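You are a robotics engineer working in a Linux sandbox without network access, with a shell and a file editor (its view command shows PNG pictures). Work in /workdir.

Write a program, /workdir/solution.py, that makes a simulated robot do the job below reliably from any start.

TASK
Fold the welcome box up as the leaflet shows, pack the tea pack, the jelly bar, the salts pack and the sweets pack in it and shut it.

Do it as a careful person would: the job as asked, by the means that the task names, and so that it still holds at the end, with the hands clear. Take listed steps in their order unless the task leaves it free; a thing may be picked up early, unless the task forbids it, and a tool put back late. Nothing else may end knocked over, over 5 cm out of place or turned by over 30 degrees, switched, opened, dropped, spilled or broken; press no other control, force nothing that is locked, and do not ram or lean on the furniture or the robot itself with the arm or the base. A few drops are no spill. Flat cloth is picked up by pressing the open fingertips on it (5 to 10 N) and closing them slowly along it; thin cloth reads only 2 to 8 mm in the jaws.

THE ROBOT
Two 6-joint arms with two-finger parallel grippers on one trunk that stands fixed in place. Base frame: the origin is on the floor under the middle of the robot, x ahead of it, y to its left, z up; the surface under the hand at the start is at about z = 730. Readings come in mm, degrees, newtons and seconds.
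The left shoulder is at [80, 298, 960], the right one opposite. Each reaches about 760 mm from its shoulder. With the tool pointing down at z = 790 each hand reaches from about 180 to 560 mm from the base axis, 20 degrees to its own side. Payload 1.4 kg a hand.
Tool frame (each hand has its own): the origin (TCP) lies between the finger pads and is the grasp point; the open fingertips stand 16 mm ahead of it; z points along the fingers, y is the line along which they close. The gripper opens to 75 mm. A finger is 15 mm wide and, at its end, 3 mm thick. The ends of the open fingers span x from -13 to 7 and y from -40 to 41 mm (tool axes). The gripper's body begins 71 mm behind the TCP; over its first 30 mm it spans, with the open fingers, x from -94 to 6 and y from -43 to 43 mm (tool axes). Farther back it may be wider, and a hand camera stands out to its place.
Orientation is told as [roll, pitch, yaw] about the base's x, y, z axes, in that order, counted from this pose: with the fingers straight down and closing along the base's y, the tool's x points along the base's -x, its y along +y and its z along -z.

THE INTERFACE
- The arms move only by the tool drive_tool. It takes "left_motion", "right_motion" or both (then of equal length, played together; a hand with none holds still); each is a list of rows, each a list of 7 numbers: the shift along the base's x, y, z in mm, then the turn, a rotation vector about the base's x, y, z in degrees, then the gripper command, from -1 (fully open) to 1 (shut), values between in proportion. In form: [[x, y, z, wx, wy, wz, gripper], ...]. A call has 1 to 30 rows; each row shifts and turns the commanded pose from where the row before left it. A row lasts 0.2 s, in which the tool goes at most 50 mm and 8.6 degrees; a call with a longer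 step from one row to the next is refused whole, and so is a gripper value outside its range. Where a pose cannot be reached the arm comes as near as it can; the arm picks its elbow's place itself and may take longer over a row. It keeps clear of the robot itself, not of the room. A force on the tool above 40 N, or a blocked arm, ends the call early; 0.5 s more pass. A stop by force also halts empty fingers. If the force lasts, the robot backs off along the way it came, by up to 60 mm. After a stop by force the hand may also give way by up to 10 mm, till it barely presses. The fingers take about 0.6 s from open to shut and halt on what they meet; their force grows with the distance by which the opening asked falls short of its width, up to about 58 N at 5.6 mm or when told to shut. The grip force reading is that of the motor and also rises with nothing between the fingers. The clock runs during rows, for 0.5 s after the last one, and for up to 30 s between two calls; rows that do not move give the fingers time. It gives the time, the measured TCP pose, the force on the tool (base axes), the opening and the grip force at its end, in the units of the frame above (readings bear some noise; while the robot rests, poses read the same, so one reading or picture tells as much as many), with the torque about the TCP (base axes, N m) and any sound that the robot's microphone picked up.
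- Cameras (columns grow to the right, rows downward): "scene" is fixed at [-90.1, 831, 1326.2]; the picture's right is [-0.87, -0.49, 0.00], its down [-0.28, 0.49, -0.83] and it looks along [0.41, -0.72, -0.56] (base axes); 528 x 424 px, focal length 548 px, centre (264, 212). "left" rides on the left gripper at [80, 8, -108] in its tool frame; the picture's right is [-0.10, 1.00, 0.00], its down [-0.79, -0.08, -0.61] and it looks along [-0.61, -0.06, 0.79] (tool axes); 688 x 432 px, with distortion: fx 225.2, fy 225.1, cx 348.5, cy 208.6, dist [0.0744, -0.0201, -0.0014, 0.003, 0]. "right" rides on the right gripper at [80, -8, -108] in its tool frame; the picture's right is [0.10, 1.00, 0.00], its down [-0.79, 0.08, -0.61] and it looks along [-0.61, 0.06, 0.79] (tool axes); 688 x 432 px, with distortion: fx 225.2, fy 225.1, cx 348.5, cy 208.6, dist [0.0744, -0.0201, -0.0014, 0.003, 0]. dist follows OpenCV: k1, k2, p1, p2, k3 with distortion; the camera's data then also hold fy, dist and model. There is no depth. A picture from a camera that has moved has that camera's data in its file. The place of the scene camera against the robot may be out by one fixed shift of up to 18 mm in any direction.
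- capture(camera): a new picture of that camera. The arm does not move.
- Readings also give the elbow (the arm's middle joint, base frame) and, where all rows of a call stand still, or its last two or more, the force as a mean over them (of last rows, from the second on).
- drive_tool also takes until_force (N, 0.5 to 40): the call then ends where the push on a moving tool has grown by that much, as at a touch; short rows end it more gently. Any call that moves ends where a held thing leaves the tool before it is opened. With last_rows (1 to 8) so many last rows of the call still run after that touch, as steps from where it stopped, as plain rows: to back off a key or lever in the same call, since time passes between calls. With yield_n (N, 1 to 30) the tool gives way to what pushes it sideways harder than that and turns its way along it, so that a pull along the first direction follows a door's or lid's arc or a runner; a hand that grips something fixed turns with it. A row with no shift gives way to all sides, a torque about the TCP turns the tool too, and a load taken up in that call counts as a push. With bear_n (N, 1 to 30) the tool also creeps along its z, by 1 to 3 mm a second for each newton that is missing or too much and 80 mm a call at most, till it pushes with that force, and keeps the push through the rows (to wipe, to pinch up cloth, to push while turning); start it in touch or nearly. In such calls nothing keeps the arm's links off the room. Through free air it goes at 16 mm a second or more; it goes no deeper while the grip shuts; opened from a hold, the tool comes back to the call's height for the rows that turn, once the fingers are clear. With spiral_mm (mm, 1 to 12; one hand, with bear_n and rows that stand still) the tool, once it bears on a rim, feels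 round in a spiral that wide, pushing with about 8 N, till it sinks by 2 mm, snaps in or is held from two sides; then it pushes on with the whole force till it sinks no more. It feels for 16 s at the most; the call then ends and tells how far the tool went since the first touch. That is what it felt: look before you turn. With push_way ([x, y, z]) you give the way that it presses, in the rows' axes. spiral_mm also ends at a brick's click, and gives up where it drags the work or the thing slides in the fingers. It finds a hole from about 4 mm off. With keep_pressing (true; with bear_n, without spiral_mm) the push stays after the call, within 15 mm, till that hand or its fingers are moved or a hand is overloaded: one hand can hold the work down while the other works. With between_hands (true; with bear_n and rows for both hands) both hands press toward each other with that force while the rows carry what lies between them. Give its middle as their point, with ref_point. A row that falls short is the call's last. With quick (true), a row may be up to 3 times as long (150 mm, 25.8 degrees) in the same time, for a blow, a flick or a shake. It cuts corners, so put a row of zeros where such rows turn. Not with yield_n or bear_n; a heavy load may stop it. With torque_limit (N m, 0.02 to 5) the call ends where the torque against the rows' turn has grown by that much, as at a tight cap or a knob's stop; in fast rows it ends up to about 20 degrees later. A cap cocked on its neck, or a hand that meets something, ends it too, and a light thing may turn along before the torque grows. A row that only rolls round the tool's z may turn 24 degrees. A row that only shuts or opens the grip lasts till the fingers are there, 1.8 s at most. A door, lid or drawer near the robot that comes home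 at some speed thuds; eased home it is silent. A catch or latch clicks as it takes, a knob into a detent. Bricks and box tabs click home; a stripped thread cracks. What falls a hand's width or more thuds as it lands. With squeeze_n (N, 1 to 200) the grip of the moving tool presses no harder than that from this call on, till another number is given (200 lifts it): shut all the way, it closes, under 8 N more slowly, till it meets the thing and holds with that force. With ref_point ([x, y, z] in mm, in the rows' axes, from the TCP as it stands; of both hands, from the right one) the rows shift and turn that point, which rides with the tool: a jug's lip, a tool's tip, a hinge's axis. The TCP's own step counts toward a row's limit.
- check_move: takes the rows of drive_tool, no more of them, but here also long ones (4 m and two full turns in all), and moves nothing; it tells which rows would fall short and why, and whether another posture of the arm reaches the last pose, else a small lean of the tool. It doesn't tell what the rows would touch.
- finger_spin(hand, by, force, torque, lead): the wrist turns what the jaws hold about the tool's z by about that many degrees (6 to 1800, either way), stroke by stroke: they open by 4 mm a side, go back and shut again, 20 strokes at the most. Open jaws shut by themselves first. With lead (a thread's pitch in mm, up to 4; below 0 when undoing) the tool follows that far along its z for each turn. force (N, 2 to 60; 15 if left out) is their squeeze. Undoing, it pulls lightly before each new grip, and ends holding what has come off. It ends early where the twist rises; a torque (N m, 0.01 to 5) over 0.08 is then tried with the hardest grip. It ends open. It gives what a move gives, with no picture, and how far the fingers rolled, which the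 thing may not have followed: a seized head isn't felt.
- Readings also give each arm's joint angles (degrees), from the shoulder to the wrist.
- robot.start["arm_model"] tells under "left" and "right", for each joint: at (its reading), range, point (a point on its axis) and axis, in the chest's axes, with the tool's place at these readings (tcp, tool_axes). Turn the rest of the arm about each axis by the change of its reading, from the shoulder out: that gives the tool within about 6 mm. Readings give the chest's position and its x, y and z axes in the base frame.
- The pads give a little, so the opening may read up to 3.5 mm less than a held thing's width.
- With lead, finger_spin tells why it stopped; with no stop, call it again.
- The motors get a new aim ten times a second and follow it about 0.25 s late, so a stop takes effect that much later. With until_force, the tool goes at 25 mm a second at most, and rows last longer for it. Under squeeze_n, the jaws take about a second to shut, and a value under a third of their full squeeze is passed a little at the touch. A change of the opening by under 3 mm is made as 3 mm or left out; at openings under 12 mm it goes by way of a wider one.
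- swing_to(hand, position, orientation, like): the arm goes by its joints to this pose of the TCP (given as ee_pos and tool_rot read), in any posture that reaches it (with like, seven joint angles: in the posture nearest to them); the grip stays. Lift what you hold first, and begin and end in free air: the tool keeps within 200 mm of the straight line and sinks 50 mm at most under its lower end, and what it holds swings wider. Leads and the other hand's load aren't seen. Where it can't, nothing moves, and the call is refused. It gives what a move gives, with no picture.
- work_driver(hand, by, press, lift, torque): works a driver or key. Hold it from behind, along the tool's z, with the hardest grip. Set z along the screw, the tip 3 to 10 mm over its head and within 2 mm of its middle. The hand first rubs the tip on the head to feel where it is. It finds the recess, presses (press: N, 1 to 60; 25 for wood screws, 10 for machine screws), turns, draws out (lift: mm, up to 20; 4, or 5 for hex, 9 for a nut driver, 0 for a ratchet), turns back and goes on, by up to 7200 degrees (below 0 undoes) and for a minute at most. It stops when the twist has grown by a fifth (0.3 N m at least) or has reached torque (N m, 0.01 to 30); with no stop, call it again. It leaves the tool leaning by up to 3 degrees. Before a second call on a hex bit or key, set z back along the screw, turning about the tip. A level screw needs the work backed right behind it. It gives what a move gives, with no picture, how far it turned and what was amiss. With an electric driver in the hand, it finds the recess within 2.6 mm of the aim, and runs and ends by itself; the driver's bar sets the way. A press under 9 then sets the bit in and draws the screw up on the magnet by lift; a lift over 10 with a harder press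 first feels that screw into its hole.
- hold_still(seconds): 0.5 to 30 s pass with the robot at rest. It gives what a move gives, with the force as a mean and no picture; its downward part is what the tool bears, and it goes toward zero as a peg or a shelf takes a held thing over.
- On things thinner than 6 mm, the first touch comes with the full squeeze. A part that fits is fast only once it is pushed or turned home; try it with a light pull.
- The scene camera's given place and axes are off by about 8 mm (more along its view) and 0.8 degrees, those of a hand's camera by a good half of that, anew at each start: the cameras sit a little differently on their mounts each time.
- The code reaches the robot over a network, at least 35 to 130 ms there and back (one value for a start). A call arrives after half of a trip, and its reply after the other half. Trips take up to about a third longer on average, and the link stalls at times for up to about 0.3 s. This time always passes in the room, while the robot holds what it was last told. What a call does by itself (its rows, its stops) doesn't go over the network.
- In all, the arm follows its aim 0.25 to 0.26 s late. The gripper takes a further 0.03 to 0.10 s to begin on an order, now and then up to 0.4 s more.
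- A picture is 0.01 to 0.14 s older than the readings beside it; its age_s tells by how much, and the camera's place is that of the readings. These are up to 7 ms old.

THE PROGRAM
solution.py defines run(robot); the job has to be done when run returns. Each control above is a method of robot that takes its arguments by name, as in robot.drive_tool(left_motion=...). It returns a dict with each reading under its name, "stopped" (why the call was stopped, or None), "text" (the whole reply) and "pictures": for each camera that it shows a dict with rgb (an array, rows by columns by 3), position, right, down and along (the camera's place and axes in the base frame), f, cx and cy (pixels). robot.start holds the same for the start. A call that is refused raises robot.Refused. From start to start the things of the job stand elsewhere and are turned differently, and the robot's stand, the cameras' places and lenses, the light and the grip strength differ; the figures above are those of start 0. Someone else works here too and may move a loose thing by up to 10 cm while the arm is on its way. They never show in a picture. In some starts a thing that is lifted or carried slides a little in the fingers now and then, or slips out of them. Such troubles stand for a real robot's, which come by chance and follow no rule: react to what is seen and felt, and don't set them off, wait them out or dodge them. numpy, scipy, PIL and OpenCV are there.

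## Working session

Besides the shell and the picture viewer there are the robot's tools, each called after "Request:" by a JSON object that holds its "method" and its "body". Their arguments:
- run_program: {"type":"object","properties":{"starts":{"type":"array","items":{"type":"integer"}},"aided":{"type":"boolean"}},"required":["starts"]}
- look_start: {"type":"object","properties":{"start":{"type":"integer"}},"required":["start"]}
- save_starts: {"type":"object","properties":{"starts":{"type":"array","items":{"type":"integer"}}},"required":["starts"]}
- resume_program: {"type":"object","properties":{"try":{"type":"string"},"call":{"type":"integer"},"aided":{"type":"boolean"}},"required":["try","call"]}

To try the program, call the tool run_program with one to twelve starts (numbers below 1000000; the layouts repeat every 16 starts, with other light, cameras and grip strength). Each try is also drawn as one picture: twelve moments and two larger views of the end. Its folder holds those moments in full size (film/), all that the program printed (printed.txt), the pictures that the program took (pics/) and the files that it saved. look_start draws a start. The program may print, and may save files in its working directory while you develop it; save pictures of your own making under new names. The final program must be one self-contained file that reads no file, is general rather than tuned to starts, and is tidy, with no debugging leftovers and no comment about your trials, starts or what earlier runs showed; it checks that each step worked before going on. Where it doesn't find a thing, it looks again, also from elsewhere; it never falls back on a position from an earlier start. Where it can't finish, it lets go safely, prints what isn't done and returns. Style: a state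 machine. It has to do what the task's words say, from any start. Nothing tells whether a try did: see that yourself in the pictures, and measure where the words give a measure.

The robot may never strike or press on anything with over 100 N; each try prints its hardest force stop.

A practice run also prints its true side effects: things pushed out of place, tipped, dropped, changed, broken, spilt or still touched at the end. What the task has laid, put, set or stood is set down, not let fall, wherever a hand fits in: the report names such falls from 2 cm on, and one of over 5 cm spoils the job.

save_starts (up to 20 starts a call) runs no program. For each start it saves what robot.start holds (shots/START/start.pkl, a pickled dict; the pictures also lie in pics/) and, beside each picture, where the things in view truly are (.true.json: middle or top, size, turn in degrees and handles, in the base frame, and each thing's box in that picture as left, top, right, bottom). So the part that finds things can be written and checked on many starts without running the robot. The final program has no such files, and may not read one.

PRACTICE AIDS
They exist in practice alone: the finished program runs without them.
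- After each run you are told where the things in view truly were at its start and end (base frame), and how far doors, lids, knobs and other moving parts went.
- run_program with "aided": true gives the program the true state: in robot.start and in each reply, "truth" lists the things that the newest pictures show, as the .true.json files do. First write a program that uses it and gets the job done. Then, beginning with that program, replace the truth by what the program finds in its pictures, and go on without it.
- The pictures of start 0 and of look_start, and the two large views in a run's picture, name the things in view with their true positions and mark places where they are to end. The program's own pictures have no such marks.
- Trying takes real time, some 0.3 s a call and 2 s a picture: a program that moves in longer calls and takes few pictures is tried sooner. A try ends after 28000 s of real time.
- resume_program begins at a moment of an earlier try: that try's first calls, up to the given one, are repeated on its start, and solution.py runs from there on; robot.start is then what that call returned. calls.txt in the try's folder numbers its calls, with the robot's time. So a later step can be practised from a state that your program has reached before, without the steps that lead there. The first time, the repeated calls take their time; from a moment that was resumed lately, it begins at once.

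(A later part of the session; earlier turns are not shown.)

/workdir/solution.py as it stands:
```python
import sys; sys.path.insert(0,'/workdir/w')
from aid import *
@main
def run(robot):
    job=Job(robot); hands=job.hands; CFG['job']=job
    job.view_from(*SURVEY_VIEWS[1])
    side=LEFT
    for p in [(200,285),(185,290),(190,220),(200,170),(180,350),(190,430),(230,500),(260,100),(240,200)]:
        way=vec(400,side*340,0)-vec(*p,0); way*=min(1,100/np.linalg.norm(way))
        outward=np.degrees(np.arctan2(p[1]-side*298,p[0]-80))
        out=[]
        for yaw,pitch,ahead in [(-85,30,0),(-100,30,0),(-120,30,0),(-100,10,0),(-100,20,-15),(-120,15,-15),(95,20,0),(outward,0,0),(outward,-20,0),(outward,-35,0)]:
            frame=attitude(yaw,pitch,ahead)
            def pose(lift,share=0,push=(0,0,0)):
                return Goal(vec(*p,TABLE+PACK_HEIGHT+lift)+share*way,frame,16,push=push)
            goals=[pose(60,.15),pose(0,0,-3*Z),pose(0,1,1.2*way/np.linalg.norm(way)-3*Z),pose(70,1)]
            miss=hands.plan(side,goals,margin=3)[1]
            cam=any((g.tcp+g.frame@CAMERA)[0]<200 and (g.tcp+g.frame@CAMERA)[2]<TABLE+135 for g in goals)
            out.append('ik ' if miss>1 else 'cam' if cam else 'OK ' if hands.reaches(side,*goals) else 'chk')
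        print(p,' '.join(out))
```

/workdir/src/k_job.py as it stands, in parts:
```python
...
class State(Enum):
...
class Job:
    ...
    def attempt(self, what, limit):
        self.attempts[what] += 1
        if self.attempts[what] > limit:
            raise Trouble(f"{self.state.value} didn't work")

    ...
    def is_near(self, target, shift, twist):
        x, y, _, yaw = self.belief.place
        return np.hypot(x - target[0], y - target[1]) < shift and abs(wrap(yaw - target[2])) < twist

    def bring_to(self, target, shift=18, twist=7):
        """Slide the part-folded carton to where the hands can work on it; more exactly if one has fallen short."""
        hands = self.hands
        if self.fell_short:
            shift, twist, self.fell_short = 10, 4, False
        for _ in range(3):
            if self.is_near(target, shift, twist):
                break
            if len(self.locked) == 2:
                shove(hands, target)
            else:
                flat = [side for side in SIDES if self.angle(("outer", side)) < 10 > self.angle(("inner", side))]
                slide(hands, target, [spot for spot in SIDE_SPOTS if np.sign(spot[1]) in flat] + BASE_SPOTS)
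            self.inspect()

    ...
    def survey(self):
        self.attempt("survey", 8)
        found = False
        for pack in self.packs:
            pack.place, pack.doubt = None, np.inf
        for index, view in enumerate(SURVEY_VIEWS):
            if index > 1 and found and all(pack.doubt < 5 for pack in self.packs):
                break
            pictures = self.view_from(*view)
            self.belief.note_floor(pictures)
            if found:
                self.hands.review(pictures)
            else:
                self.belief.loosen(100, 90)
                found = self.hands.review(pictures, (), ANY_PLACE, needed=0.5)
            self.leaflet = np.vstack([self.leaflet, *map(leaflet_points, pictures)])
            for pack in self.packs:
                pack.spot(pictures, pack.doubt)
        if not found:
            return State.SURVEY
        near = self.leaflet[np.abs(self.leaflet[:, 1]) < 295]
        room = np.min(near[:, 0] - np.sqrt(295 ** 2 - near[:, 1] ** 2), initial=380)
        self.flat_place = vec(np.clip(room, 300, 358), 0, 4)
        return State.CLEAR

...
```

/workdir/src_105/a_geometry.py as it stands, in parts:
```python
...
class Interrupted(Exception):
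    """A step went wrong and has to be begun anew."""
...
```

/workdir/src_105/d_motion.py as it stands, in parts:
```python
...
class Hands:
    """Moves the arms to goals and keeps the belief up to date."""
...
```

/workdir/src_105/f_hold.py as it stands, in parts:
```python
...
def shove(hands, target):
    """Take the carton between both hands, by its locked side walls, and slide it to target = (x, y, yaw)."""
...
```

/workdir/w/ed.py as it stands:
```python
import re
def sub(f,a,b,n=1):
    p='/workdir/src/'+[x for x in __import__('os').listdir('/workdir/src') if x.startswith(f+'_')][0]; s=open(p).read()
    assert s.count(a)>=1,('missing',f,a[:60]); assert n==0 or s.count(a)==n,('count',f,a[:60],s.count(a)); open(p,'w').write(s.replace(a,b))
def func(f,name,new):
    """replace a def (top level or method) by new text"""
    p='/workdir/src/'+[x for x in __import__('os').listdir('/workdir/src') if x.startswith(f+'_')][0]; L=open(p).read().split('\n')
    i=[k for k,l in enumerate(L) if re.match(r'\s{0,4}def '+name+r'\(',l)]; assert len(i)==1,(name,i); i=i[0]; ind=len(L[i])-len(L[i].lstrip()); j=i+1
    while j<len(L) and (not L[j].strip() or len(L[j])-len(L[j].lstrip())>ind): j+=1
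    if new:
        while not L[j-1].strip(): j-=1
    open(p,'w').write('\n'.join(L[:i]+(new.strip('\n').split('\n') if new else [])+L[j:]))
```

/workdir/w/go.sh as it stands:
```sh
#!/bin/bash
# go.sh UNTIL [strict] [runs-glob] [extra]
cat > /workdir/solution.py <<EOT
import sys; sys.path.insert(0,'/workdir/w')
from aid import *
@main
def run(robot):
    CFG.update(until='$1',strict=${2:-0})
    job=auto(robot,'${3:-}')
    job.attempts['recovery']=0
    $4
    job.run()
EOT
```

```bash
cd /workdir; for s in 120 136; do grep -E '^(#|While|!!)' runs/105_start$s/out.txt | tail -16 | sed -E 's/ (L|R)(FE|BE|IW|OW|WT)=-?[0-9]+//g' | cut -c1-170; done; grep -E '^(#|While|!!|=|  spot)' runs/105_start143/out.txt | head -16 | cut -c1-150; cat src/j_lid.py | head -75
```

```text
While packing: the pack isn't in the fingers
# PACK 393-413 t=664 B(385 6 0)-7 RLW=-11
!! 428 stow:124 stopped in row 6 (left hand): the held thing left the tool; the comman (1 1 0) (-1 1 -1) 
While packing: the pack isn't in the fingers
# PACK 413-440 t=699 B(385 6 0)-7 RLW=-11
# PACK 440-461 t=725 B(385 5 0)-7 BW=89 FW=89
# PACK 461-464 t=728 B(385 5 0)-7 RLW=-11
# PACK 464-478 t=745 B(385 5 0)-7 BW=89 FW=89 RLW=-11
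# PACK 478-481 t=749 B(385 5 0)-7 RLW=-11
# PACK 481-495 t=767 B(385 5 0)-7 BW=89 FW=89 RLW=-11
# PACK 495-498 t=771 B(385 5 0)-7 RLW=-11
# WINGS 498-513 t=804 B(392 4 0)-6 LLW=62 RLW=62
# WINGS 513-554 t=872 B(389 -1 0)-1 LLW=94 RLW=96
# WINGS 554-596 t=942 B(392 3 0)-2 LLW=94 RLW=95
# LID 596-652 t=1031 B(370 -9 0)-1 LLW=94
# LID 652-655 t=1032 B(370 -9 0)-1 LLW=94 RLW=95
# SIDE_WALLS 234-257 t=440 B(383 4 0)-5
# LOCK 257-320 t=530 B(387 10 0)-5 RLW=-15
# LOCK 320-369 t=593 B(388 14 0)-5 RLW=-15
# PACK 369-413 t=655 B(395 6 0)0 BW=89 FW=89
# PACK 413-416 t=658 B(395 6 0)0 RLW=-15
# PACK 416-430 t=676 B(395 6 0)0 BW=89 FW=89
# PACK 430-433 t=679 B(395 6 0)0 RLW=-15
# PACK 433-447 t=696 B(395 6 0)0 BW=89 FW=89 RLW=-15
# PACK 447-450 t=699 B(395 6 0)0 RLW=-15
# PACK 450-464 t=718 B(396 6 0)0 BW=89 FW=89 RLW=-15
# PACK 464-467 t=721 B(396 6 0)0 RLW=-15
# WINGS 467-512 t=797 B(402 12 0)-1 LLW=63 RLW=61
# WINGS 512-533 t=834 B(385 -86 0)-9 LLW=93 RLW=96
# WINGS 533-575 t=905 B(397 6 0)-2 LLW=93 RLW=96
# LID 575-631 t=993 B(388 8 0)2 LLW=93 RLW=96
# LID 631-634 t=995 B(388 8 0)2 LLW=93 RLW=96
= 2 review 0.46 LOST err (-327 -84 35) 
  spot tea (547 452 13) 2.2 err (-53 19 11)
  spot jel (472 329 51) 2.6 err (-32 4 10)
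  spot sal (571 -100 -13) 2.5 err (51 14 11)
  spot swe (362 -158 -69) 2.4 err (57 -16 11)
= 5 review 0.12 LOST err (-327 -84 35) 
= 8 review 0.46 LOST err (-327 -84 35) 
  spot jel (487 339 49) 1.9 err (-17 14 8)
= 11 review 0.54  err (-2 -10 5) 
  spot sal (535 -107 -18) 1.9 err (15 7 6)
  spot swe (320 -151 -76) 1.0 err (15 -9 4)
# SURVEY 0-12 t=18 B(327 84 0)-35 
  spot sal (532 -110 -20) 1.1 err (12 4 4)
# CLEAR 12-23 t=38 B(327 85 0)-35 
  spot swe (314 -149 -79) 1.0 err (9 -7 1)
!! 31 set_aside:108 stopped in row 5 (right hand): the held thing left the tool; the comma (-1 0 0) (1 0 0) 


# ----------------------------------------------------------------------------- wings, tuck and lid

LID_LENGTH = 109.6
LID_PLACE = vec(364, 0, -2)


def lid_axes(hands, lid):
    """Middle of the lid's crease, and the directions up the lid and away from its inner face."""
    back = hands.belief.angle("back")
    return (vec(BASE_X, 0, CARD / 2) + WALL * wall_axes(BACK, back)[0], *wall_axes(BACK, back + lid))


def roll_wings(hands, top=120, rest=65):
    """Pinch both wings and bend them in by turns, each hand holding the carton for the other."""
    crease, up, inward = lid_axes(hands, hands.belief.angle("lid"))
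    first = {side: hands.belief.angle(("wing", side)) for side in SIDES}

    def pose(side, wing, width=0, back=0, press=0):
        along = Y * cosd(wing) + inward * sind(wing)
        z, x = -(up + along) * np.sqrt(0.5), (along - up) * np.sqrt(0.5)
        point = crease + 85 * Y + 78 * up + 30 * along - back * z
        return hands.at(side, point, np.array([x, np.cross(z, x), z]).T, width, 0, -press * Z, MID)

    hands.move({side: pose(side, first[side], 50, 65) for side in SIDES})
    for side in SIDES:
        hands.look(side)
    hands.move({side: pose(side, first[side], 50) for side in SIDES}, speed=80)
    hands.move({side: [pose(side, first[side], width) for width in (25, 0)] for side in SIDES}, rest=1, squeeze_n=30)
    keys = [(first[LEFT], first[RIGHT]), (50, 50), (top, 50), (rest, rest), (rest - 10, top), (rest, rest)]
    for start, end in pairwise(keys):
        hands.move({side: [pose(side, wing, press=1) for wing in np.linspace(start[index], end[index], 5)[1:]]
                    for index, side in enumerate(SIDES)}, rest=3)
    hands.move({side: [pose(side, rest, 24), pose(side, rest, 24, 60)] for side in SIDES}, squeeze_n=200)
    for side in SIDES:
        hands.belief.expect(("wing", side), 62, 7)


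def flatten_wings(hands, top):
    """From both sides at once, press the wings nearly flat against the lid, so that they spring back to square."""
    crease, up, inward = lid_axes(hands, hands.belief.angle("lid"))
    first, root = np.mean([hands.belief.angle(("wing", side)) for side in SIDES]), crease + 85 * Y + 56 * up

    def pose(side, wing, push=0, out=0):
        point = root + 36 * (Y * cosd(wing) + inward * sind(wing)) + 1.5 * (Y * sind(wing) - inward * cosd(wing))
        width = root[0] - point[0] + np.interp(wing, (90, 130), (14, 1))
        return hands.at(side, point + out * Y, attitude(-90, 60), max(width, 0), -1, -push * sind(wing) * Y)

    hands.move({side: pose(side, first, 0, 70) for side in SIDES}, speed=140)
    for side in SIDES:
        hands.look(side)
    hands.move({side: pose(side, first, 0, 15) for side in SIDES}, speed=120)
    hands.move({side: [pose(side, wing, np.interp(wing, (first, 110), (1, 4))) for wing in np.linspace(first, top, 9)]
                for side in SIDES}, speed=60)
    hands.wait(2)
    hands.move({side: [pose(side, wing) for wing in np.linspace(top, 90, 4)] + [pose(side, 90, 0, 70)]
                for side in SIDES}, speed=90)
    for side in SIDES:
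        hands.belief.expect(("wing", side), 94, 7)


def on_tuck(hands, side, lid, tuck, roll, width=0, push=0, down=0, away=0):
    """The rear finger on the back of the tuck flap, pushing that flap and down the lid."""
    crease, up, _ = lid_axes(hands, lid)
    along, face = lid_axes(hands, lid + tuck)[1:]
    frame = attitude(-90, 30, -roll)
    point = crease + LID_LENGTH * up + 32 * along + 4 * Y - away * frame[:, 2] - CARD / 2 * face
    return hands.at(side, point, frame, width, int(width < 45), push * face - down * up)


def astride(hands, side, lid, tuck, down=0, pull=0, radius=32, spare=0, above=0):
    """The fingers astride the tuck flap's crease: the front one on the flap, the rear one on the back of the lid."""
    crease, up, inward = lid_axes(hands, lid)
    along, face = lid_axes(hands, lid + tuck)[1:]
```

```bash
cd /workdir; N=60 bash w/f.sh 105_start136 512 575 170 'L..|R..|FW|BW' | grep -v 'look\|park'; sed -n '60,114p' src/f_hold.py
```

```text
513 shove:108 l(-7 164 67) F(0 0 0) | r(-6 157 70) F(0 1 0) B(402 12 0)-1
516 shove:111 l(-8 93 27) F(0 3 0) | r(-7 87 27) F(-2 -3 1) B(403 17 0)-1
517 shove:113 l(-7 93 25) F(0 3 1) | r(-6 87 26) F(0 -2 1) B(379 6 0)-1
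518 shove:114 l(-9 167 43) F(0 -1 -1) | r(-8 159 45) F(0 0 -1) B(379 6 0)-1
519 inspec:64 l(-35 239 125) F(-2 1 0) w60.2 | r(-33 233 128) F(1 1 0) w60.0 B(379 6 0)-1
= 520 review 0.84  err (-7 -1 0) RWT~97/87
523 flatte:50 l(23 175 109) F(0 0 0) w45.4 | r(24 167 111) F(0 0 0) w45.0 B(379 6 0)-1
526 flatte:53 l(24 120 109) F(0 0 0) w45.4 | r(24 113 113) F(0 0 1) w45.0 B(379 6 0)-1
527 flatte:54 l(40 51 112) F(-1 2 0) w12.0 | r(43 44 117) F(0 -1 2) w12.4 B(377 -1 0)2
529 flatte:57 l(19 157 108) F(1 1 0) w49.6 | r(16 153 109) F(0 1 -2) w49.8 B(384 -76 1)1/1
530 inspec:64 l(-35 243 125) F(0 0 0) w58.8 | r(-33 235 128) F(-1 0 0) w58.8 B(385 -86 0)-9
= 531 review 0.92  err (-3 -3 0) LID~-4/-3 LLW~95/nan RLW~99/96 RWT~96/87
534 shove:108 l(-8 165 69) F(0 -1 -1) | r(-7 158 69) F(-2 1 0) B(385 -86 0)-9
537 shove:111 l(-9 93 28) F(1 3 0) | r(-9 87 27) F(-1 -3 0) B(385 -81 0)-9
538 shove:113 l(-8 94 23) F(2 2 -1) | r(-7 88 27) F(1 -2 0) B(396 4 0)-3
539 shove:114 l(-10 166 43) F(-1 0 -2) | r(-9 158 44) F(0 0 0) B(396 4 0)-3
540 inspec:64 l(-35 242 125) F(-1 0 0) w60.2 | r(-34 234 127) F(-1 -1 0) w60.0 B(396 4 0)-3
= 541 review 0.83  err (-2 -3 0) RWT~98/87
544 shove:108 l(-7 167 66) F(2 0 0) | r(-7 158 69) F(0 -1 0) B(396 4 0)-3
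547 shove:111 l(-8 94 25) F(0 2 0) | r(-7 87 28) F(0 -3 0) B(397 8 0)-3
548 shove:113 l(-7 95 23) F(1 3 0) | r(-7 87 25) F(0 -3 0) B(397 6 0)-2
549 shove:114 l(-12 167 43) F(0 -1 0) | r(-8 158 46) F(2 -1 0) B(397 6 0)-2
550 inspec:64 l(-34 241 125) F(1 -1 0) w60.0 | r(-35 234 128) F(-1 0 0) w60.2 B(397 6 0)-2
= 551 review 0.81  err (-3 -3 0) RWT~99/87
554 shove:108 l(-10 163 65) F(-1 0 0) | r(-7 157 70) F(0 0 0) B(397 6 0)-2
557 shove:111 l(-8 93 25) F(2 3 -1) | r(-9 87 28) F(-1 -3 0) B(397 9 0)-3
558 shove:113 l(-8 94 21) F(1 3 0) | r(-7 86 25) F(0 -3 -1) B(397 6 0)-2
559 shove:114 l(-9 166 42) F(0 1 0) | r(-7 159 46) F(0 0 -1) B(397 6 0)-2
560 inspec:64 l(-35 240 125) F(-1 0 0) w60.2 | r(-36 234 130) F(-2 -1 -1) w60.2 B(397 6 0)-2
= 561 review 0.83  err (-3 -3 0) RWT~99/87
564 fold_t:100 r(-10 145 234) F(0 0 -1) w51.2 B(397 6 0)-2
565 fold_t:101 r(66 24 242) F(-2 -1 -1) w51.2 B(397 6 0)-2
567 fold_t:103 r(62 -1 199) F(-2 -1 -1) w51.2 B(397 6 0)-2
568 fold_t:104 r(62 -2 197) F(1 0 0) w1.0 B(397 6 0)-2
569 fold_t:107 r(27 -2 176) F(-1 -1 6) w1.2 B(397 6 0)-2 TF=71
570 fold_t:109 r(21 1 152) F(-1 0 2) w40.4 B(397 6 0)-2 TF=119
571 fold_t:111 r(-2 21 207) F(-1 1 0) w50.2 B(397 6 0)-2 TF=64
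572 inspec:64 l(-36 240 125) F(-1 0 0) w60.2 | r(-33 234 129) F(-1 0 0) w59.2 B(397 6 0)-2
= 573 review 0.85  err (0 -3 0) TF~64/nan LLW~94/93 RLW~96/96 RWT~99/87

    def pose(side, place, z, hold):
        spot, yaw, pitch = hold
        frame = attitude(side * yaw + (place[2] - middle[2]) / 2, pitch, 0, side * (18 if spot in BASE_SPOTS else 8))
        return Goal(vec(*place[:2], TABLE + z) + turn(place[2] * Z) @ vec(*spot, 0), frame, 0)

    def pressing(side, hold):
        return pose(side, start, 1, hold).shifted(push=-force * Z)

    def dragging(side, place, hold):
        way = pose(side, end, 1, hold).point - pose(side, start, 1, hold).point
        return pose(side, place, 1, hold).shifted(push=force * (0.45 * way / max(np.linalg.norm(way), 5) - Z))

    def choose(side):
        outward = {spot: side * (turn(middle[2] * Z) @ vec(*spot, 0))[1] for spot in spots}
        for spot in sorted((spot for spot in spots if outward[spot] > 25), key=outward.get, reverse=True):
            for hold in ((spot, *way) for way in ((0, 22), (0, 8), (-15, 38), (-80, 20))):
                down = [pose(side, start, z, hold) for z in (110, 65, 25, -12)]
                along = [dragging(side, place, hold) for place in (middle, end)]
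                if hands.reaches(side, *down, pressing(side, hold), *along):
                    return hold
        raise Trouble("the carton is out of reach")

    holds = {side: choose(side) for side in SIDES}
    hands.move({side: pose(side, start, 110, holds[side]) for side in SIDES})
    for side in SIDES:
        hands.look(side)
    start = belief.place[[0, 1, 3]]
    hands.move({side: pose(side, start, 22, holds[side]) for side in SIDES})
    hands.move({side: [pose(side, start, -12, holds[side]), pressing(side, holds[side])] for side in SIDES},
               speed=(TOUCH_SPEED, 80))
    first_miss, paths = {side: hands.miss(side) for side in SIDES}, {side: [] for side in SIDES}
    for _ in carry(hands, end, 3):
        for side in SIDES:
            paths[side].append(dragging(side, belief.place[[0, 1, 3]], holds[side]))
    hands.move(paths, speed=80, rest=1)
    lag = {side: (first_miss[side] - hands.miss(side)) * (1, 1, 0) for side in SIDES}
    ends = {side: paths[side][-1].shifted(1.5 * lag[side], push=paths[side][-1].push) for side in SIDES}
    hands.move({side: ends[side] if hands.reaches(side, ends[side]) else paths[side][-1] for side in SIDES},
               speed=80, rest=1)
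    hands.move({side: [hands.here(side).shifted(), hands.here(side).shifted(110 * Z)] for side in SIDES}, speed=140)
    hands.room = TRUNK_ROOM


def shove(hands, target):
    """Take the carton between both hands, by its locked side walls, and slide it to target = (x, y, yaw)."""
    def pose(side, off=0, z=28, push=0):
        return hands.at(side, (-8, BASE_Y + 1 + off, z), attitude(-90, 45), 0, 0, -push * Y, HEEL)

    hands.move({side: [beside(hands, side), pose(side, 70, 70)] for side in SIDES})
    for side in SIDES:
        hands.look(side)
    hands.move({side: [pose(side, 20), pose(side), pose(side, push=3)] for side in SIDES}, speed=80)
    steps = [{side: pose(side, push=3) for side in SIDES} for _ in carry(hands, target, 3)]
    hands.move({side: [step[side] for step in steps] for side in SIDES}, speed=70, spin=20, rest=1)
    hands.move({side: [pose(side), pose(side, 70, 50)] for side in SIDES}, speed=100)
```

```bash
cd /workdir; python3 - <<'EOF'
import sys; sys.path.insert(0,'w')
from ed import *
sub('f','def shove(hands, target):','def shove(hands, target, force):')
sub('f','pose(side, push=3)] for side in SIDES}, speed=80)','pose(side, push=force)] for side in SIDES}, speed=80)')
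sub('f','{side: pose(side, push=3) for side in SIDES} for _','{side: pose(side, push=force) for side in SIDES} for _')
sub('k','''        for _ in range(3):
            if self.is_near(target, shift, twist):''','''        for force in (4, 6, 8):
            if self.is_near(target, shift, twist):''')
sub('k','shove(hands, target)','shove(hands, target, force)')
sub('k','''ANY_PLACE, needed=0.5)''','''ANY_PLACE, needed=0.5 - 0.04 * self.attempts["no blank"])''')
sub('k','''        if not found:
            return State.SURVEY
''','''        if not found:
            self.attempt("no blank", 3)
            return State.SURVEY
''')
EOF
cat w/lib.py | head -30; cat >> w/aid.py <<'EOF'

def inject(job):
    """dev only: interrupt the first lock of each side, to exercise the retry"""
    import lib
    done=set(); sd=lib.stroke_down; mv=Hands.move; kind=int(abs(job.hands.robot.start['left_contact_force'][0])*10+abs(job.hands.robot.start['right_contact_force'][1])*10)%2
    def stroke(hands,side,*a):
        if side==RIGHT and 'A' not in done:
            done.add('A'); raise Interrupted('INJECT A')
        return sd(hands,side,*a)
    lib.stroke_down=stroke
    def move(s,paths,*a,**k):
        f=sys._getframe(1)
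        if f.f_code.co_name=='roll_side' and LEFT in paths and 'B' not in done and 'step' in f.f_locals and f.f_locals['step'][:2]==((78,78),(90,70))[kind]:
            done.add('B'); raise Interrupted(f'INJECT B{kind}')
        return mv(s,paths,*a,**k)
    Hands.move=move
EOF
bash w/go.sh DONE 0 '' 'inject(job)'; cat solution.py; cd w; python3 -c "import aid"
```

```text
import glob,os,sys,pickle,time
import numpy as np
np.set_printoptions(precision=1,suppress=True,linewidth=170)
def load(g,d='/workdir/src'):
    for f in sorted(glob.glob(d+'/[a-z]_*.py')): exec(compile(open(f).read(),f,'exec'),g)
load(globals())
def overlay(b,pic,name=None,zoom=1,allp=False):
    im=cv2.resize(np.clip(pic.rgb,0,255).astype(np.uint8),None,fx=zoom,fy=zoom,interpolation=cv2.INTER_CUBIC)
    pa,pts,al,ou,hid=b.visible_edges(pic,b.frames)
    for p,h in zip(pic.project(pts),hid): cv2.circle(im,tuple(np.round((p+.5)*zoom-.5).astype(int)),0 if zoom==1 else 1,(255,0,0) if h else (0,255,255),-1)
    if name: cv2.putText(im,name,(4,14),0,0.5,(255,255,0))
    return im
def sheet(ims,cols,f='/workdir/w/t.png',sc=1):
    ims=[cv2.resize(i,None,fx=sc,fy=sc,interpolation=cv2.INTER_AREA) for i in ims]
    ims=ims+[0*ims[0]]*(-len(ims)%cols)
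    cv2.imwrite(f,np.vstack([np.hstack(ims[i:i+cols]) for i in range(0,len(ims),cols)])[...,::-1])
import sys; sys.path.insert(0,'/workdir/w')
from aid import *
@main
def run(robot):
    CFG.update(until='DONE',strict=0)
    job=auto(robot,'')
    job.attempts['recovery']=0
    inject(job)
    job.run()
```

Request:
{"method": "run_program", "body": {"starts": [139,142,153,152,159,140,141,131,132,133,134,129], "aided": true}}

```text
start 139: the program ran to its end; ended at 1035 s after 671 calls; force stops 0; side effects: none; picture: runs/107_start139/film.png
truly, at the start (base frame, mm): welcome box middle [307.0, 12.0, 731.0], turned -52.0 degrees; tea pack middle [409.0, 315.0, 738.0], turned 85.0 degrees; welcome box inside top [310.0, 15.0, 732.0], turned -52.0 degrees; jelly bar middle [214.0, 287.0, 738.0], turned 91.0 degrees; salts pack middle [597.0, -240.0, 738.0], turned -79.0 degrees; sweets pack middle [209.0, -246.0, 738.0], turned -14.0 degrees; welcome box left lid wing middle [375.0, 201.0, 731.0], turned to 0.0 degrees (shut 90.0, open 0.0); welcome box right front ear middle [314.0, -130.0, 731.0], turned to -0.0 degrees (shut 90.0, open 0.0); welcome box right wall top middle [402.0, -108.0, 731.0], turned to 0.0 degrees (shut 90.0, open 0.0); welcome box left back ear middle [301.0, 154.0, 731.0], turned to 0.0 degrees (shut 90.0, open 0.0); welcome box right inner wall middle [421.0, -132.0, 731.0], turned to 0.0 degrees (shut 90.0, open 0.0); welcome box right outer wall middle [383.0, -84.0, 731.0], turned to -0.0 degrees (shut 90.0, open 0.0); welcome box lid middle [439.0, 116.0, 731.0], turned to -0.0 degrees (shut 90.0, open 0.0); welcome box back wall middle [374.0, 65.0, 731.0], turned to -0.0 degrees (shut 90.0, open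 0.0); welcome box tuck flap middle [502.0, 166.0, 731.0], turned to -0.0 degrees (shut 90.0, open 0.0); welcome box left outer wall middle [232.0, 108.0, 731.0], turned to -0.0 degrees (shut 90.0, open 0.0)
truly, at the end (base frame, mm): welcome box left outer wall middle [371.0, 80.0, 760.0], turned to 89.5 degrees (shut 90.0, open 0.0); welcome box left wall top middle [371.0, 78.0, 788.0], turned to 88.6 degrees (shut 90.0, open 0.0); welcome box right outer wall middle [355.0, -107.0, 760.0], turned to 89.5 degrees (shut 90.0, open 0.0); welcome box left inner wall middle [371.0, 75.0, 760.0], turned to 91.2 degrees (shut 90.0, open 0.0); welcome box right wall top middle [355.0, -104.0, 788.0], turned to 88.6 degrees (shut 90.0, open 0.0); welcome box right inner wall middle [355.0, -101.0, 760.0], turned to 90.6 degrees (shut 90.0, open 0.0); welcome box tuck flap middle [309.0, -9.0, 758.0], turned to 88.2 degrees (shut 90.0, open 0.0); welcome box front wall middle [307.0, -8.0, 759.0], turned to 89.3 degrees (shut 90.0, open 0.0); welcome box lid middle [363.0, -13.0, 786.0], turned to 91.3 degrees (shut 90.0, open 0.0); welcome box leaflet middle [740.0, 85.0, 863.0], turned -84.0 degrees
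truly, parts that move: welcome box left lid wing turns from 90 (shut) to 0 (open) degrees: 0 at the start, -0.7 to 167.9 on the way, 94.7 at the end; welcome box right front ear turns from 90 (shut) to 0 (open) degrees: -0 at the start, -5.2 to 147.1 on the way, 89.5 at the end; welcome box right wall top turns from 90 (shut) to 0 (open) degrees: 0 at the start, -1.1 to 100.8 on the way, 88.6 at the end; welcome box left back ear turns from 90 (shut) to 0 (open) degrees: 0 at the start, -6.6 to 144 on the way, 89.5 at the end; welcome box right inner wall turns from 90 (shut) to 0 (open) degrees: 0 at the start, -0.9 to 111.4 on the way, 90.6 at the end; welcome box right outer wall turns from 90 (shut) to 0 (open) degrees: -0 at the start, -3.4 to 90.5 on the way, 89.5 at the end; welcome box lid turns from 90 (shut) to 0 (open) degrees: -0 at the start, -5.8 to 91.3 on the way, 91.3 at the end; welcome box back wall turns from 90 (shut) to 0 (open) degrees: -0 at the start, -0 to 142.2 on the way, 90.8 at the end

start 142: the program ran to its end; ended at 957 s after 605 calls; force stops 0; side effects: none; picture: runs/107_start142/film.png
truly, at the start (base frame, mm): welcome box middle [319.0, 37.0, 731.0], turned -73.0 degrees; tea pack middle [449.0, 267.0, 738.0], turned -142.0 degrees; welcome box inside top [323.0, 38.0, 732.0], turned -73.0 degrees; jelly bar middle [510.0, 150.0, 740.0], turned 49.0 degrees; salts pack middle [436.0, -255.0, 738.0], turned -5.0 degrees; sweets pack middle [268.0, -297.0, 738.0], turned -119.0 degrees; welcome box right front ear middle [275.0, -98.0, 731.0], turned to -0.0 degrees (shut 90.0, open 0.0); welcome box right outer wall middle [356.0, -80.0, 731.0], turned to -0.0 degrees (shut 90.0, open 0.0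); welcome box right wall top middle [365.0, -109.0, 731.0], turned to -0.0 degrees (shut 90.0, open 0.0); welcome box left outer wall middle [283.0, 153.0, 731.0], turned to 0.0 degrees (shut 90.0, open 0.0); welcome box right inner wall middle [374.0, -138.0, 731.0], turned to -0.0 degrees (shut 90.0, open 0.0); welcome box left back ear middle [364.0, 172.0, 731.0], turned to 0.0 degrees (shut 90.0, open 0.0); welcome box left wall top middle [274.0, 183.0, 731.0], turned to -0.0 degrees (shut 90.0, open 0.0); welcome box back wall middle [400.0, 62.0, 731.0], turned to -0.0 degrees (shut 90.0, open 0.0); welcome box left front ear middle [206.0, 122.0, 731.0], turned to 0.0 degrees (shut 90.0, open 0.0); welcome box left inner wall middle [265.0, 212.0, 731.0], turned to -0.0 degrees (shut 90.0, open 0.0)
truly, at the end (base frame, mm): welcome box left outer wall middle [382.0, 93.0, 760.0], turned to 89.5 degrees (shut 90.0, open 0.0); welcome box left wall top middle [382.0, 91.0, 788.0], turned to 88.4 degrees (shut 90.0, open 0.0); welcome box left inner wall middle [382.0, 88.0, 760.0], turned to 91.0 degrees (shut 90.0, open 0.0); welcome box right outer wall middle [375.0, -94.0, 760.0], turned to 89.5 degrees (shut 90.0, open 0.0); welcome box right wall top middle [375.0, -92.0, 788.0], turned to 87.4 degrees (shut 90.0, open 0.0); welcome box left lid wing middle [381.0, 82.0, 765.0], turned to 96.3 degrees (shut 90.0, open 0.0); welcome box right inner wall middle [375.0, -89.0, 760.0], turned to 92.0 degrees (shut 90.0, open 0.0); welcome box right lid wing middle [374.0, -85.0, 765.0], turned to 92.2 degrees (shut 90.0, open 0.0); welcome box tuck flap middle [324.0, 2.0, 758.0], turned to 88.7 degrees (shut 90.0, open 0.0); welcome box front wall middle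 [322.0, 2.0, 759.0], turned to 89.2 degrees (shut 90.0, open 0.0); welcome box lid middle [378.0, 0.0, 786.0], turned to 90.9 degrees (shut 90.0, open 0.0); welcome box leaflet middle [717.0, -73.0, 863.0], turned -91.0 degrees
truly, parts that move: welcome box right front ear turns from 90 (shut) to 0 (open) degrees: -0 at the start, -3.8 to 144.1 on the way, 89.5 at the end; welcome box right outer wall turns from 90 (shut) to 0 (open) degrees: -0 at the start, -3 to 90.5 on the way, 89.5 at the end; welcome box right wall top turns from 90 (shut) to 0 (open) degrees: -0 at the start, -1 to 100.4 on the way, 87.4 at the end; welcome box left outer wall turns from 90 (shut) to 0 (open) degrees: 0 at the start, 0 to 90.5 on the way, 89.5 at the end; welcome box right inner wall turns from 90 (shut) to 0 (open) degrees: -0 at the start, -0.8 to 97.9 on the way, 92 at the end; welcome box left back ear turns from 90 (shut) to 0 (open) degrees: 0 at the start, -6.6 to 143.1 on the way, 89.5 at the end; welcome box left wall top turns from 90 (shut) to 0 (open) degrees: -0 at the start, -0.6 to 101.4 on the way, 88.4 at the end; welcome box back wall turns from 90 (shut) to 0 (open) degrees: -0 at the start, -0 to 142.3 on the way, 91.3 at the end

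start 153: the program ran to its end; ended at 890 s after 573 calls; force stops 0; side effects: none; picture: runs/107_start153/film.png
truly, at the start (base frame, mm): welcome box middle [414.0, -52.0, 731.0], turned -158.0 degrees; tea pack middle [493.0, 212.0, 738.0], turned -30.0 degrees; welcome box inside top [416.0, -56.0, 732.0], turned -158.0 degrees; jelly bar middle [542.0, 336.0, 738.0], turned -168.0 degrees; salts pack middle [564.0, -346.0, 738.0], turned -145.0 degrees; sweets pack middle [313.0, -341.0, 738.0], turned -123.0 degrees; welcome box right back ear middle [339.0, -173.0, 731.0], turned to 0.0 degrees (shut 90.0, open 0.0); welcome box right lid wing middle [381.0, -250.0, 731.0], turned to 0.0 degrees (shut 90.0, open 0.0); welcome box back wall middle [447.0, -130.0, 731.0], turned to -0.0 degrees (shut 90.0, open 0.0); welcome box lid middle [478.0, -207.0, 731.0], turned to -0.0 degrees (shut 90.0, open 0.0); welcome box right outer wall middle [302.0, -99.0, 731.0], turned to -0.0 degrees (shut 90.0, open 0.0); welcome box right wall top middle [273.0, -110.0, 731.0], turned to -0.0 degrees (shut 90.0, open 0.0); welcome box right inner wall middle [245.0, -122.0, 731.0], turned to -0.0 degrees (shut 90.0, open 0.0); welcome box tuck flap middle [509.0, -282.0, 731.0], turned to -0.0 degrees (shut 90.0, open 0.0); welcome box right front ear middle [276.0, -20.0, 731.0], turned to -0.0 degrees (shut 90.0, open 0.0); welcome box left lid wing middle [577.0, -169.0, 731.0], turned to 0.0 degrees (shut 90.0, open 0.0)
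truly, at the end (base frame, mm): welcome box left outer wall middle [373.0, 99.0, 760.0], turned to 89.5 degrees (shut 90.0, open 0.0); welcome box right outer wall middle [350.0, -86.0, 760.0], turned to 89.5 degrees (shut 90.0, open 0.0); welcome box left wall top middle [372.0, 97.0, 788.0], turned to 90.5 degrees (shut 90.0, open 0.0); welcome box right wall top middle [350.0, -84.0, 788.0], turned to 88.3 degrees (shut 90.0, open 0.0); welcome box left inner wall middle [372.0, 94.0, 760.0], turned to 89.2 degrees (shut 90.0, open 0.0); welcome box right inner wall middle [351.0, -81.0, 760.0], turned to 91.2 degrees (shut 90.0, open 0.0); welcome box left lid wing middle [370.0, 89.0, 765.0], turned to 94.3 degrees (shut 90.0, open 0.0); welcome box right lid wing middle [350.0, -76.0, 765.0], turned to 95.0 degrees (shut 90.0, open 0.0); welcome box tuck flap middle [307.0, 13.0, 758.0], turned to 88.7 degrees (shut 90.0, open 0.0); welcome box front wall middle [305.0, 13.0, 759.0], turned to 89.1 degrees (shut 90.0, open 0.0); welcome box lid middle [361.0, 7.0, 786.0], turned to 90.9 degrees (shut 90.0, open 0.0)
truly, parts that move: welcome box right back ear turns from 90 (shut) to 0 (open) degrees: 0 at the start, -5.1 to 144.1 on the way, 89.5 at the end; welcome box right lid wing turns from 90 (shut) to 0 (open) degrees: 0 at the start, -42.6 to 166.5 on the way, 95 at the end; welcome box back wall turns from 90 (shut) to 0 (open) degrees: -0 at the start, -0.1 to 142.7 on the way, 91.3 at the end; welcome box lid turns from 90 (shut) to 0 (open) degrees: -0 at the start, -5.1 to 90.9 on the way, 90.9 at the end; welcome box right outer wall turns from 90 (shut) to 0 (open) degrees: -0 at the start, -1.5 to 90.5 on the way, 89.5 at the end; welcome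 box right wall top turns from 90 (shut) to 0 (open) degrees: -0 at the start, -0.5 to 100.6 on the way, 88.3 at the end; welcome box right inner wall turns from 90 (shut) to 0 (open) degrees: -0 at the start, -0 to 98.3 on the way, 91.2 at the end; welcome box tuck flap turns from 90 (shut) to 0 (open) degrees: -0 at the start, -0 to 126.8 on the way, 88.7 at the end

start 152: the program ran to its end; ended at 879 s after 552 calls; force stops 0; side effects: none; picture: runs/107_start152/film.png
truly, at the start (base frame, mm): welcome box middle [455.0, 49.0, 731.0], turned -90.0 degrees; tea pack middle [584.0, 331.0, 738.0], turned -26.0 degrees; welcome box inside top [459.0, 49.0, 732.0], turned -90.0 degrees; jelly bar middle [452.0, 388.0, 738.0], turned 179.0 degrees; salts pack middle [392.0, -210.0, 738.0], turned -132.0 degrees; sweets pack middle [604.0, -169.0, 738.0], turned -18.0 degrees; welcome box right front ear middle [372.0, -66.0, 731.0], turned to -0.0 degrees (shut 90.0, open 0.0); welcome box front wall middle [371.0, 50.0, 731.0], turned to 0.0 degrees (shut 90.0, open 0.0); welcome box left front ear middle [372.0, 165.0, 731.0], turned to -0.0 degrees (shut 90.0, open 0.0); welcome box right outer wall middle [455.0, -73.0, 731.0], turned to 0.0 degrees (shut 90.0, open 0.0); welcome box right wall top middle [455.0, -103.0, 731.0], turned to 0.0 degrees (shut 90.0, open 0.0); welcome box right inner wall middle [455.0, -134.0, 731.0], turned to 0.0 degrees (shut 90.0, open 0.0); welcome box left inner wall middle [455.0, 232.0, 731.0], turned to 0.0 degrees (shut 90.0, open 0.0); welcome box left wall top middle [455.0, 202.0, 731.0], turned to 0.0 degrees (shut 90.0, open 0.0); welcome box left outer wall middle [455.0, 171.0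, 731.0], turned to -0.0 degrees (shut 90.0, open 0.0); welcome box right back ear middle [538.0, -66.0, 731.0], turned to 0.0 degrees (shut 90.0, open 0.0)
truly, at the end (base frame, mm): welcome box right outer wall middle [360.0, -89.0, 760.0], turned to 89.5 degrees (shut 90.0, open 0.0); welcome box right wall top middle [361.0, -87.0, 788.0], turned to 88.5 degrees (shut 90.0, open 0.0); welcome box left outer wall middle [369.0, 98.0, 760.0], turned to 89.5 degrees (shut 90.0, open 0.0); welcome box left wall top middle [369.0, 96.0, 788.0], turned to 88.7 degrees (shut 90.0, open 0.0); welcome box right inner wall middle [361.0, -84.0, 760.0], turned to 91.0 degrees (shut 90.0, open 0.0); welcome box left inner wall middle [369.0, 93.0, 760.0], turned to 91.0 degrees (shut 90.0, open 0.0); welcome box right lid wing middle [360.0, -78.0, 766.0], turned to 95.2 degrees (shut 90.0, open 0.0); welcome box left lid wing middle [368.0, 88.0, 765.0], turned to 94.4 degrees (shut 90.0, open 0.0); welcome box tuck flap middle [311.0, 7.0, 760.0], turned to 89.4 degrees (shut 90.0, open 0.0); welcome box front wall middle [309.0, 7.0, 759.0], turned to 89.3 degrees (shut 90.0, open 0.0); welcome box lid middle [365.0, 4.0, 787.0], turned to 90.2 degrees (shut 90.0, open 0.0)
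truly, parts that move: welcome box right front ear turns from 90 (shut) to 0 (open) degrees: -0 at the start, -5.8 to 144.2 on the way, 89.5 at the end; welcome box front wall turns from 90 (shut) to 0 (open) degrees: 0 at the start, 0 to 143 on the way, 89.3 at the end; welcome box left front ear turns from 90 (shut) to 0 (open) degrees: -0 at the start, -1 to 151.8 on the way, 89.5 at the end; welcome box right outer wall turns from 90 (shut) to 0 (open) degrees: 0 at the start, -1.7 to 90.5 on the way, 89.5 at the end; welcome box right wall top turns from 90 (shut) to 0 (open) degrees: 0 at the start, -0.2 to 101 on the way, 88.5 at the end; welcome box right inner wall turns from 90 (shut) to 0 (open) degrees: 0 at the start, 0 to 95.3 on the way, 91 at the end; welcome box left inner wall turns from 90 (shut) to 0 (open) degrees: 0 at the start, -1.3 to 108.9 on the way, 91 at the end; welcome box left wall top turns from 90 (shut) to 0 (open) degrees: 0 at the start, -1.2 to 101.3 on the way, 88.7 at the end

start 159: the program ran to its end; ended at 861 s after 549 calls; force stops 0; side effects: none; picture: runs/107_start159/film.png
truly, at the start (base frame, mm): welcome box middle [327.0, 84.0, 731.0], turned -125.0 degrees; tea pack middle [600.0, 433.0, 738.0], turned 2.0 degrees; welcome box inside top [331.0, 81.0, 732.0], turned -125.0 degrees; jelly bar middle [504.0, 325.0, 738.0], turned -139.0 degrees; salts pack middle [520.0, -114.0, 740.0], turned 156.0 degrees; sweets pack middle [305.0, -142.0, 738.0], turned -80.0 degrees; welcome box right outer wall middle [258.0, -17.0, 731.0], turned to 0.0 degrees (shut 90.0, open 0.0); welcome box right wall top middle [240.0, -42.0, 731.0], turned to -0.0 degrees (shut 90.0, open 0.0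); welcome box right inner wall middle [223.0, -67.0, 731.0], turned to -0.0 degrees (shut 90.0, open 0.0); welcome box right back ear middle [330.0, -59.0, 731.0], turned to 0.0 degrees (shut 90.0, open 0.0); welcome box right front ear middle [194.0, 36.0, 731.0], turned to 0.0 degrees (shut 90.0, open 0.0); welcome box back wall middle [397.0, 35.0, 731.0], turned to -0.0 degrees (shut 90.0, open 0.0); welcome box front wall middle [258.0, 131.0, 731.0], turned to 0.0 degrees (shut 90.0, open 0.0); welcome box right lid wing middle [406.0, -100.0, 731.0], turned to 0.0 degrees (shut 90.0, open 0.0); welcome box lid middle [465.0, -12.0, 731.0], turned to 0.0 degrees (shut 90.0, open 0.0); welcome box left outer wall middle [397.0, 184.0, 731.0], turned to -0.0 degrees (shut 90.0, open 0.0)
truly, at the end (base frame, mm): welcome box right outer wall middle [353.0, -100.0, 760.0], turned to 89.5 degrees (shut 90.0, open 0.0); welcome box right wall top middle [354.0, -98.0, 788.0], turned to 88.4 degrees (shut 90.0, open 0.0); welcome box left outer wall middle [392.0, 83.0, 760.0], turned to 89.5 degrees (shut 90.0, open 0.0); welcome box left wall top middle [392.0, 81.0, 788.0], turned to 87.3 degrees (shut 90.0, open 0.0); welcome box right inner wall middle [354.0, -95.0, 760.0], turned to 91.2 degrees (shut 90.0, open 0.0); welcome box left inner wall middle [391.0, 78.0, 760.0], turned to 92.5 degrees (shut 90.0, open 0.0); welcome box right lid wing middle [355.0, -90.0, 765.0], turned to 94.3 degrees (shut 90.0, open 0.0); welcome box left lid wing middle [390.0, 73.0, 765.0], turned to 93.9 degrees (shut 90.0, open 0.0); welcome box tuck flap middle [320.0, 3.0, 758.0], turned to 88.0 degrees (shut 90.0, open 0.0); welcome box front wall middle [318.0, 3.0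, 759.0], turned to 89.3 degrees (shut 90.0, open 0.0); welcome box lid middle [373.0, -9.0, 786.0], turned to 91.5 degrees (shut 90.0, open 0.0); welcome box leaflet middle [770.0, 111.0, 863.0], turned -102.0 degrees
truly, parts that move: welcome box right outer wall turns from 90 (shut) to 0 (open) degrees: 0 at the start, -3.1 to 90.5 on the way, 89.5 at the end; welcome box right wall top turns from 90 (shut) to 0 (open) degrees: -0 at the start, -0.8 to 101.7 on the way, 88.4 at the end; welcome box right inner wall turns from 90 (shut) to 0 (open) degrees: -0 at the start, -0.6 to 106 on the way, 91.2 at the end; welcome box right back ear turns from 90 (shut) to 0 (open) degrees: 0 at the start, -5.4 to 140.9 on the way, 89.5 at the end; welcome box right front ear turns from 90 (shut) to 0 (open) degrees: 0 at the start, -5.5 to 147.2 on the way, 89.5 at the end; welcome box back wall turns from 90 (shut) to 0 (open) degrees: -0 at the start, -0 to 142.3 on the way, 90.7 at the end; welcome box front wall turns from 90 (shut) to 0 (open) degrees: 0 at the start, 0 to 143.3 on the way, 89.3 at the end; welcome box right lid wing turns from 90 (shut) to 0 (open) degrees: 0 at the start, -22.8 to 169 on the way, 94.3 at the end

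start 140: the program ran to its end; ended at 970 s after 593 calls; force stops 0; side effects: none; picture: runs/107_start140/film.png
truly, at the start (base frame, mm): welcome box middle [392.0, 101.0, 731.0], turned -127.0 degrees; tea pack middle [502.0, 504.0, 738.0], turned 171.0 degrees; welcome box inside top [395.0, 99.0, 732.0], turned -127.0 degrees; jelly bar middle [500.0, 404.0, 738.0], turned -171.0 degrees; salts pack middle [632.0, -216.0, 738.0], turned 1.0 degrees; sweets pack middle [429.0, -171.0, 738.0], turned 3.0 degrees; welcome box left front ear middle [394.0, 243.0, 731.0], turned to -0.0 degrees (shut 90.0, open 0.0); welcome box front wall middle [324.0, 152.0, 731.0], turned to 0.0 degrees (shut 90.0, open 0.0); welcome box left outer wall middle [465.0, 199.0, 731.0], turned to -0.0 degrees (shut 90.0, open 0.0); welcome box left wall top middle [483.0, 224.0, 731.0], turned to 0.0 degrees (shut 90.0, open 0.0); welcome box left inner wall middle [501.0, 248.0, 731.0], turned to 0.0 degrees (shut 90.0, open 0.0); welcome box right front ear middle [256.0, 58.0, 731.0], turned to -0.0 degrees (shut 90.0, open 0.0); welcome box left back ear middle [527.0, 144.0, 731.0], turned to 0.0 degrees (shut 90.0, open 0.0); welcome box back wall middle [459.0, 51.0, 731.0], turned to -0.0 degrees (shut 90.0, open 0.0); welcome box right outer wall middle [318.0, 4.0, 731.0], turned to -0.0 degrees (shut 90.0, open 0.0); welcome box right wall top middle [300.0, -21.0, 731.0], turned to 0.0 degrees (shut 90.0, open 0.0)
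truly, at the end (base frame, mm): welcome box left outer wall middle [383.0, 90.0, 760.0], turned to 89.5 degrees (shut 90.0, open 0.0); welcome box right outer wall middle [373.0, -97.0, 760.0], turned to 89.5 degrees (shut 90.0, open 0.0); welcome box left wall top middle [383.0, 87.0, 788.0], turned to 89.0 degrees (shut 90.0, open 0.0); welcome box right wall top middle [373.0, -95.0, 788.0], turned to 88.0 degrees (shut 90.0, open 0.0); welcome box left inner wall middle [383.0, 85.0, 760.0], turned to 90.6 degrees (shut 90.0, open 0.0); welcome box right inner wall middle [373.0, -92.0, 760.0], turned to 91.6 degrees (shut 90.0, open 0.0); welcome box tuck flap middle [324.0, -1.0, 758.0], turned to 88.2 degrees (shut 90.0, open 0.0); welcome box front wall middle [322.0, -1.0, 759.0], turned to 89.3 degrees (shut 90.0, open 0.0); welcome box lid middle [378.0, -4.0, 786.0], turned to 91.3 degrees (shut 90.0, open 0.0)
truly, parts that move: welcome box left front ear turns from 90 (shut) to 0 (open) degrees: -0 at the start, -1.2 to 145.5 on the way, 89.5 at the end; welcome box front wall turns from 90 (shut) to 0 (open) degrees: 0 at the start, 0 to 143 on the way, 89.3 at the end; welcome box left outer wall turns from 90 (shut) to 0 (open) degrees: -0 at the start, -0.1 to 90.5 on the way, 89.5 at the end; welcome box left wall top turns from 90 (shut) to 0 (open) degrees: 0 at the start, -0.2 to 101.5 on the way, 89 at the end; welcome box left inner wall turns from 90 (shut) to 0 (open) degrees: 0 at the start, 0 to 108.3 on the way, 90.6 at the end; welcome box right front ear turns from 90 (shut) to 0 (open) degrees: -0 at the start, -5 to 147.2 on the way, 89.5 at the end; welcome box left back ear turns from 90 (shut) to 0 (open) degrees: 0 at the start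, -6.3 to 142.3 on the way, 89.5 at the end; welcome box back wall turns from 90 (shut) to 0 (open) degrees: -0 at the start, -0 to 142.8 on the way, 90.9 at the end

start 141: the program ran to its end; ended at 895 s after 548 calls; force stops 0; side effects: none; picture: runs/107_start141/film.png
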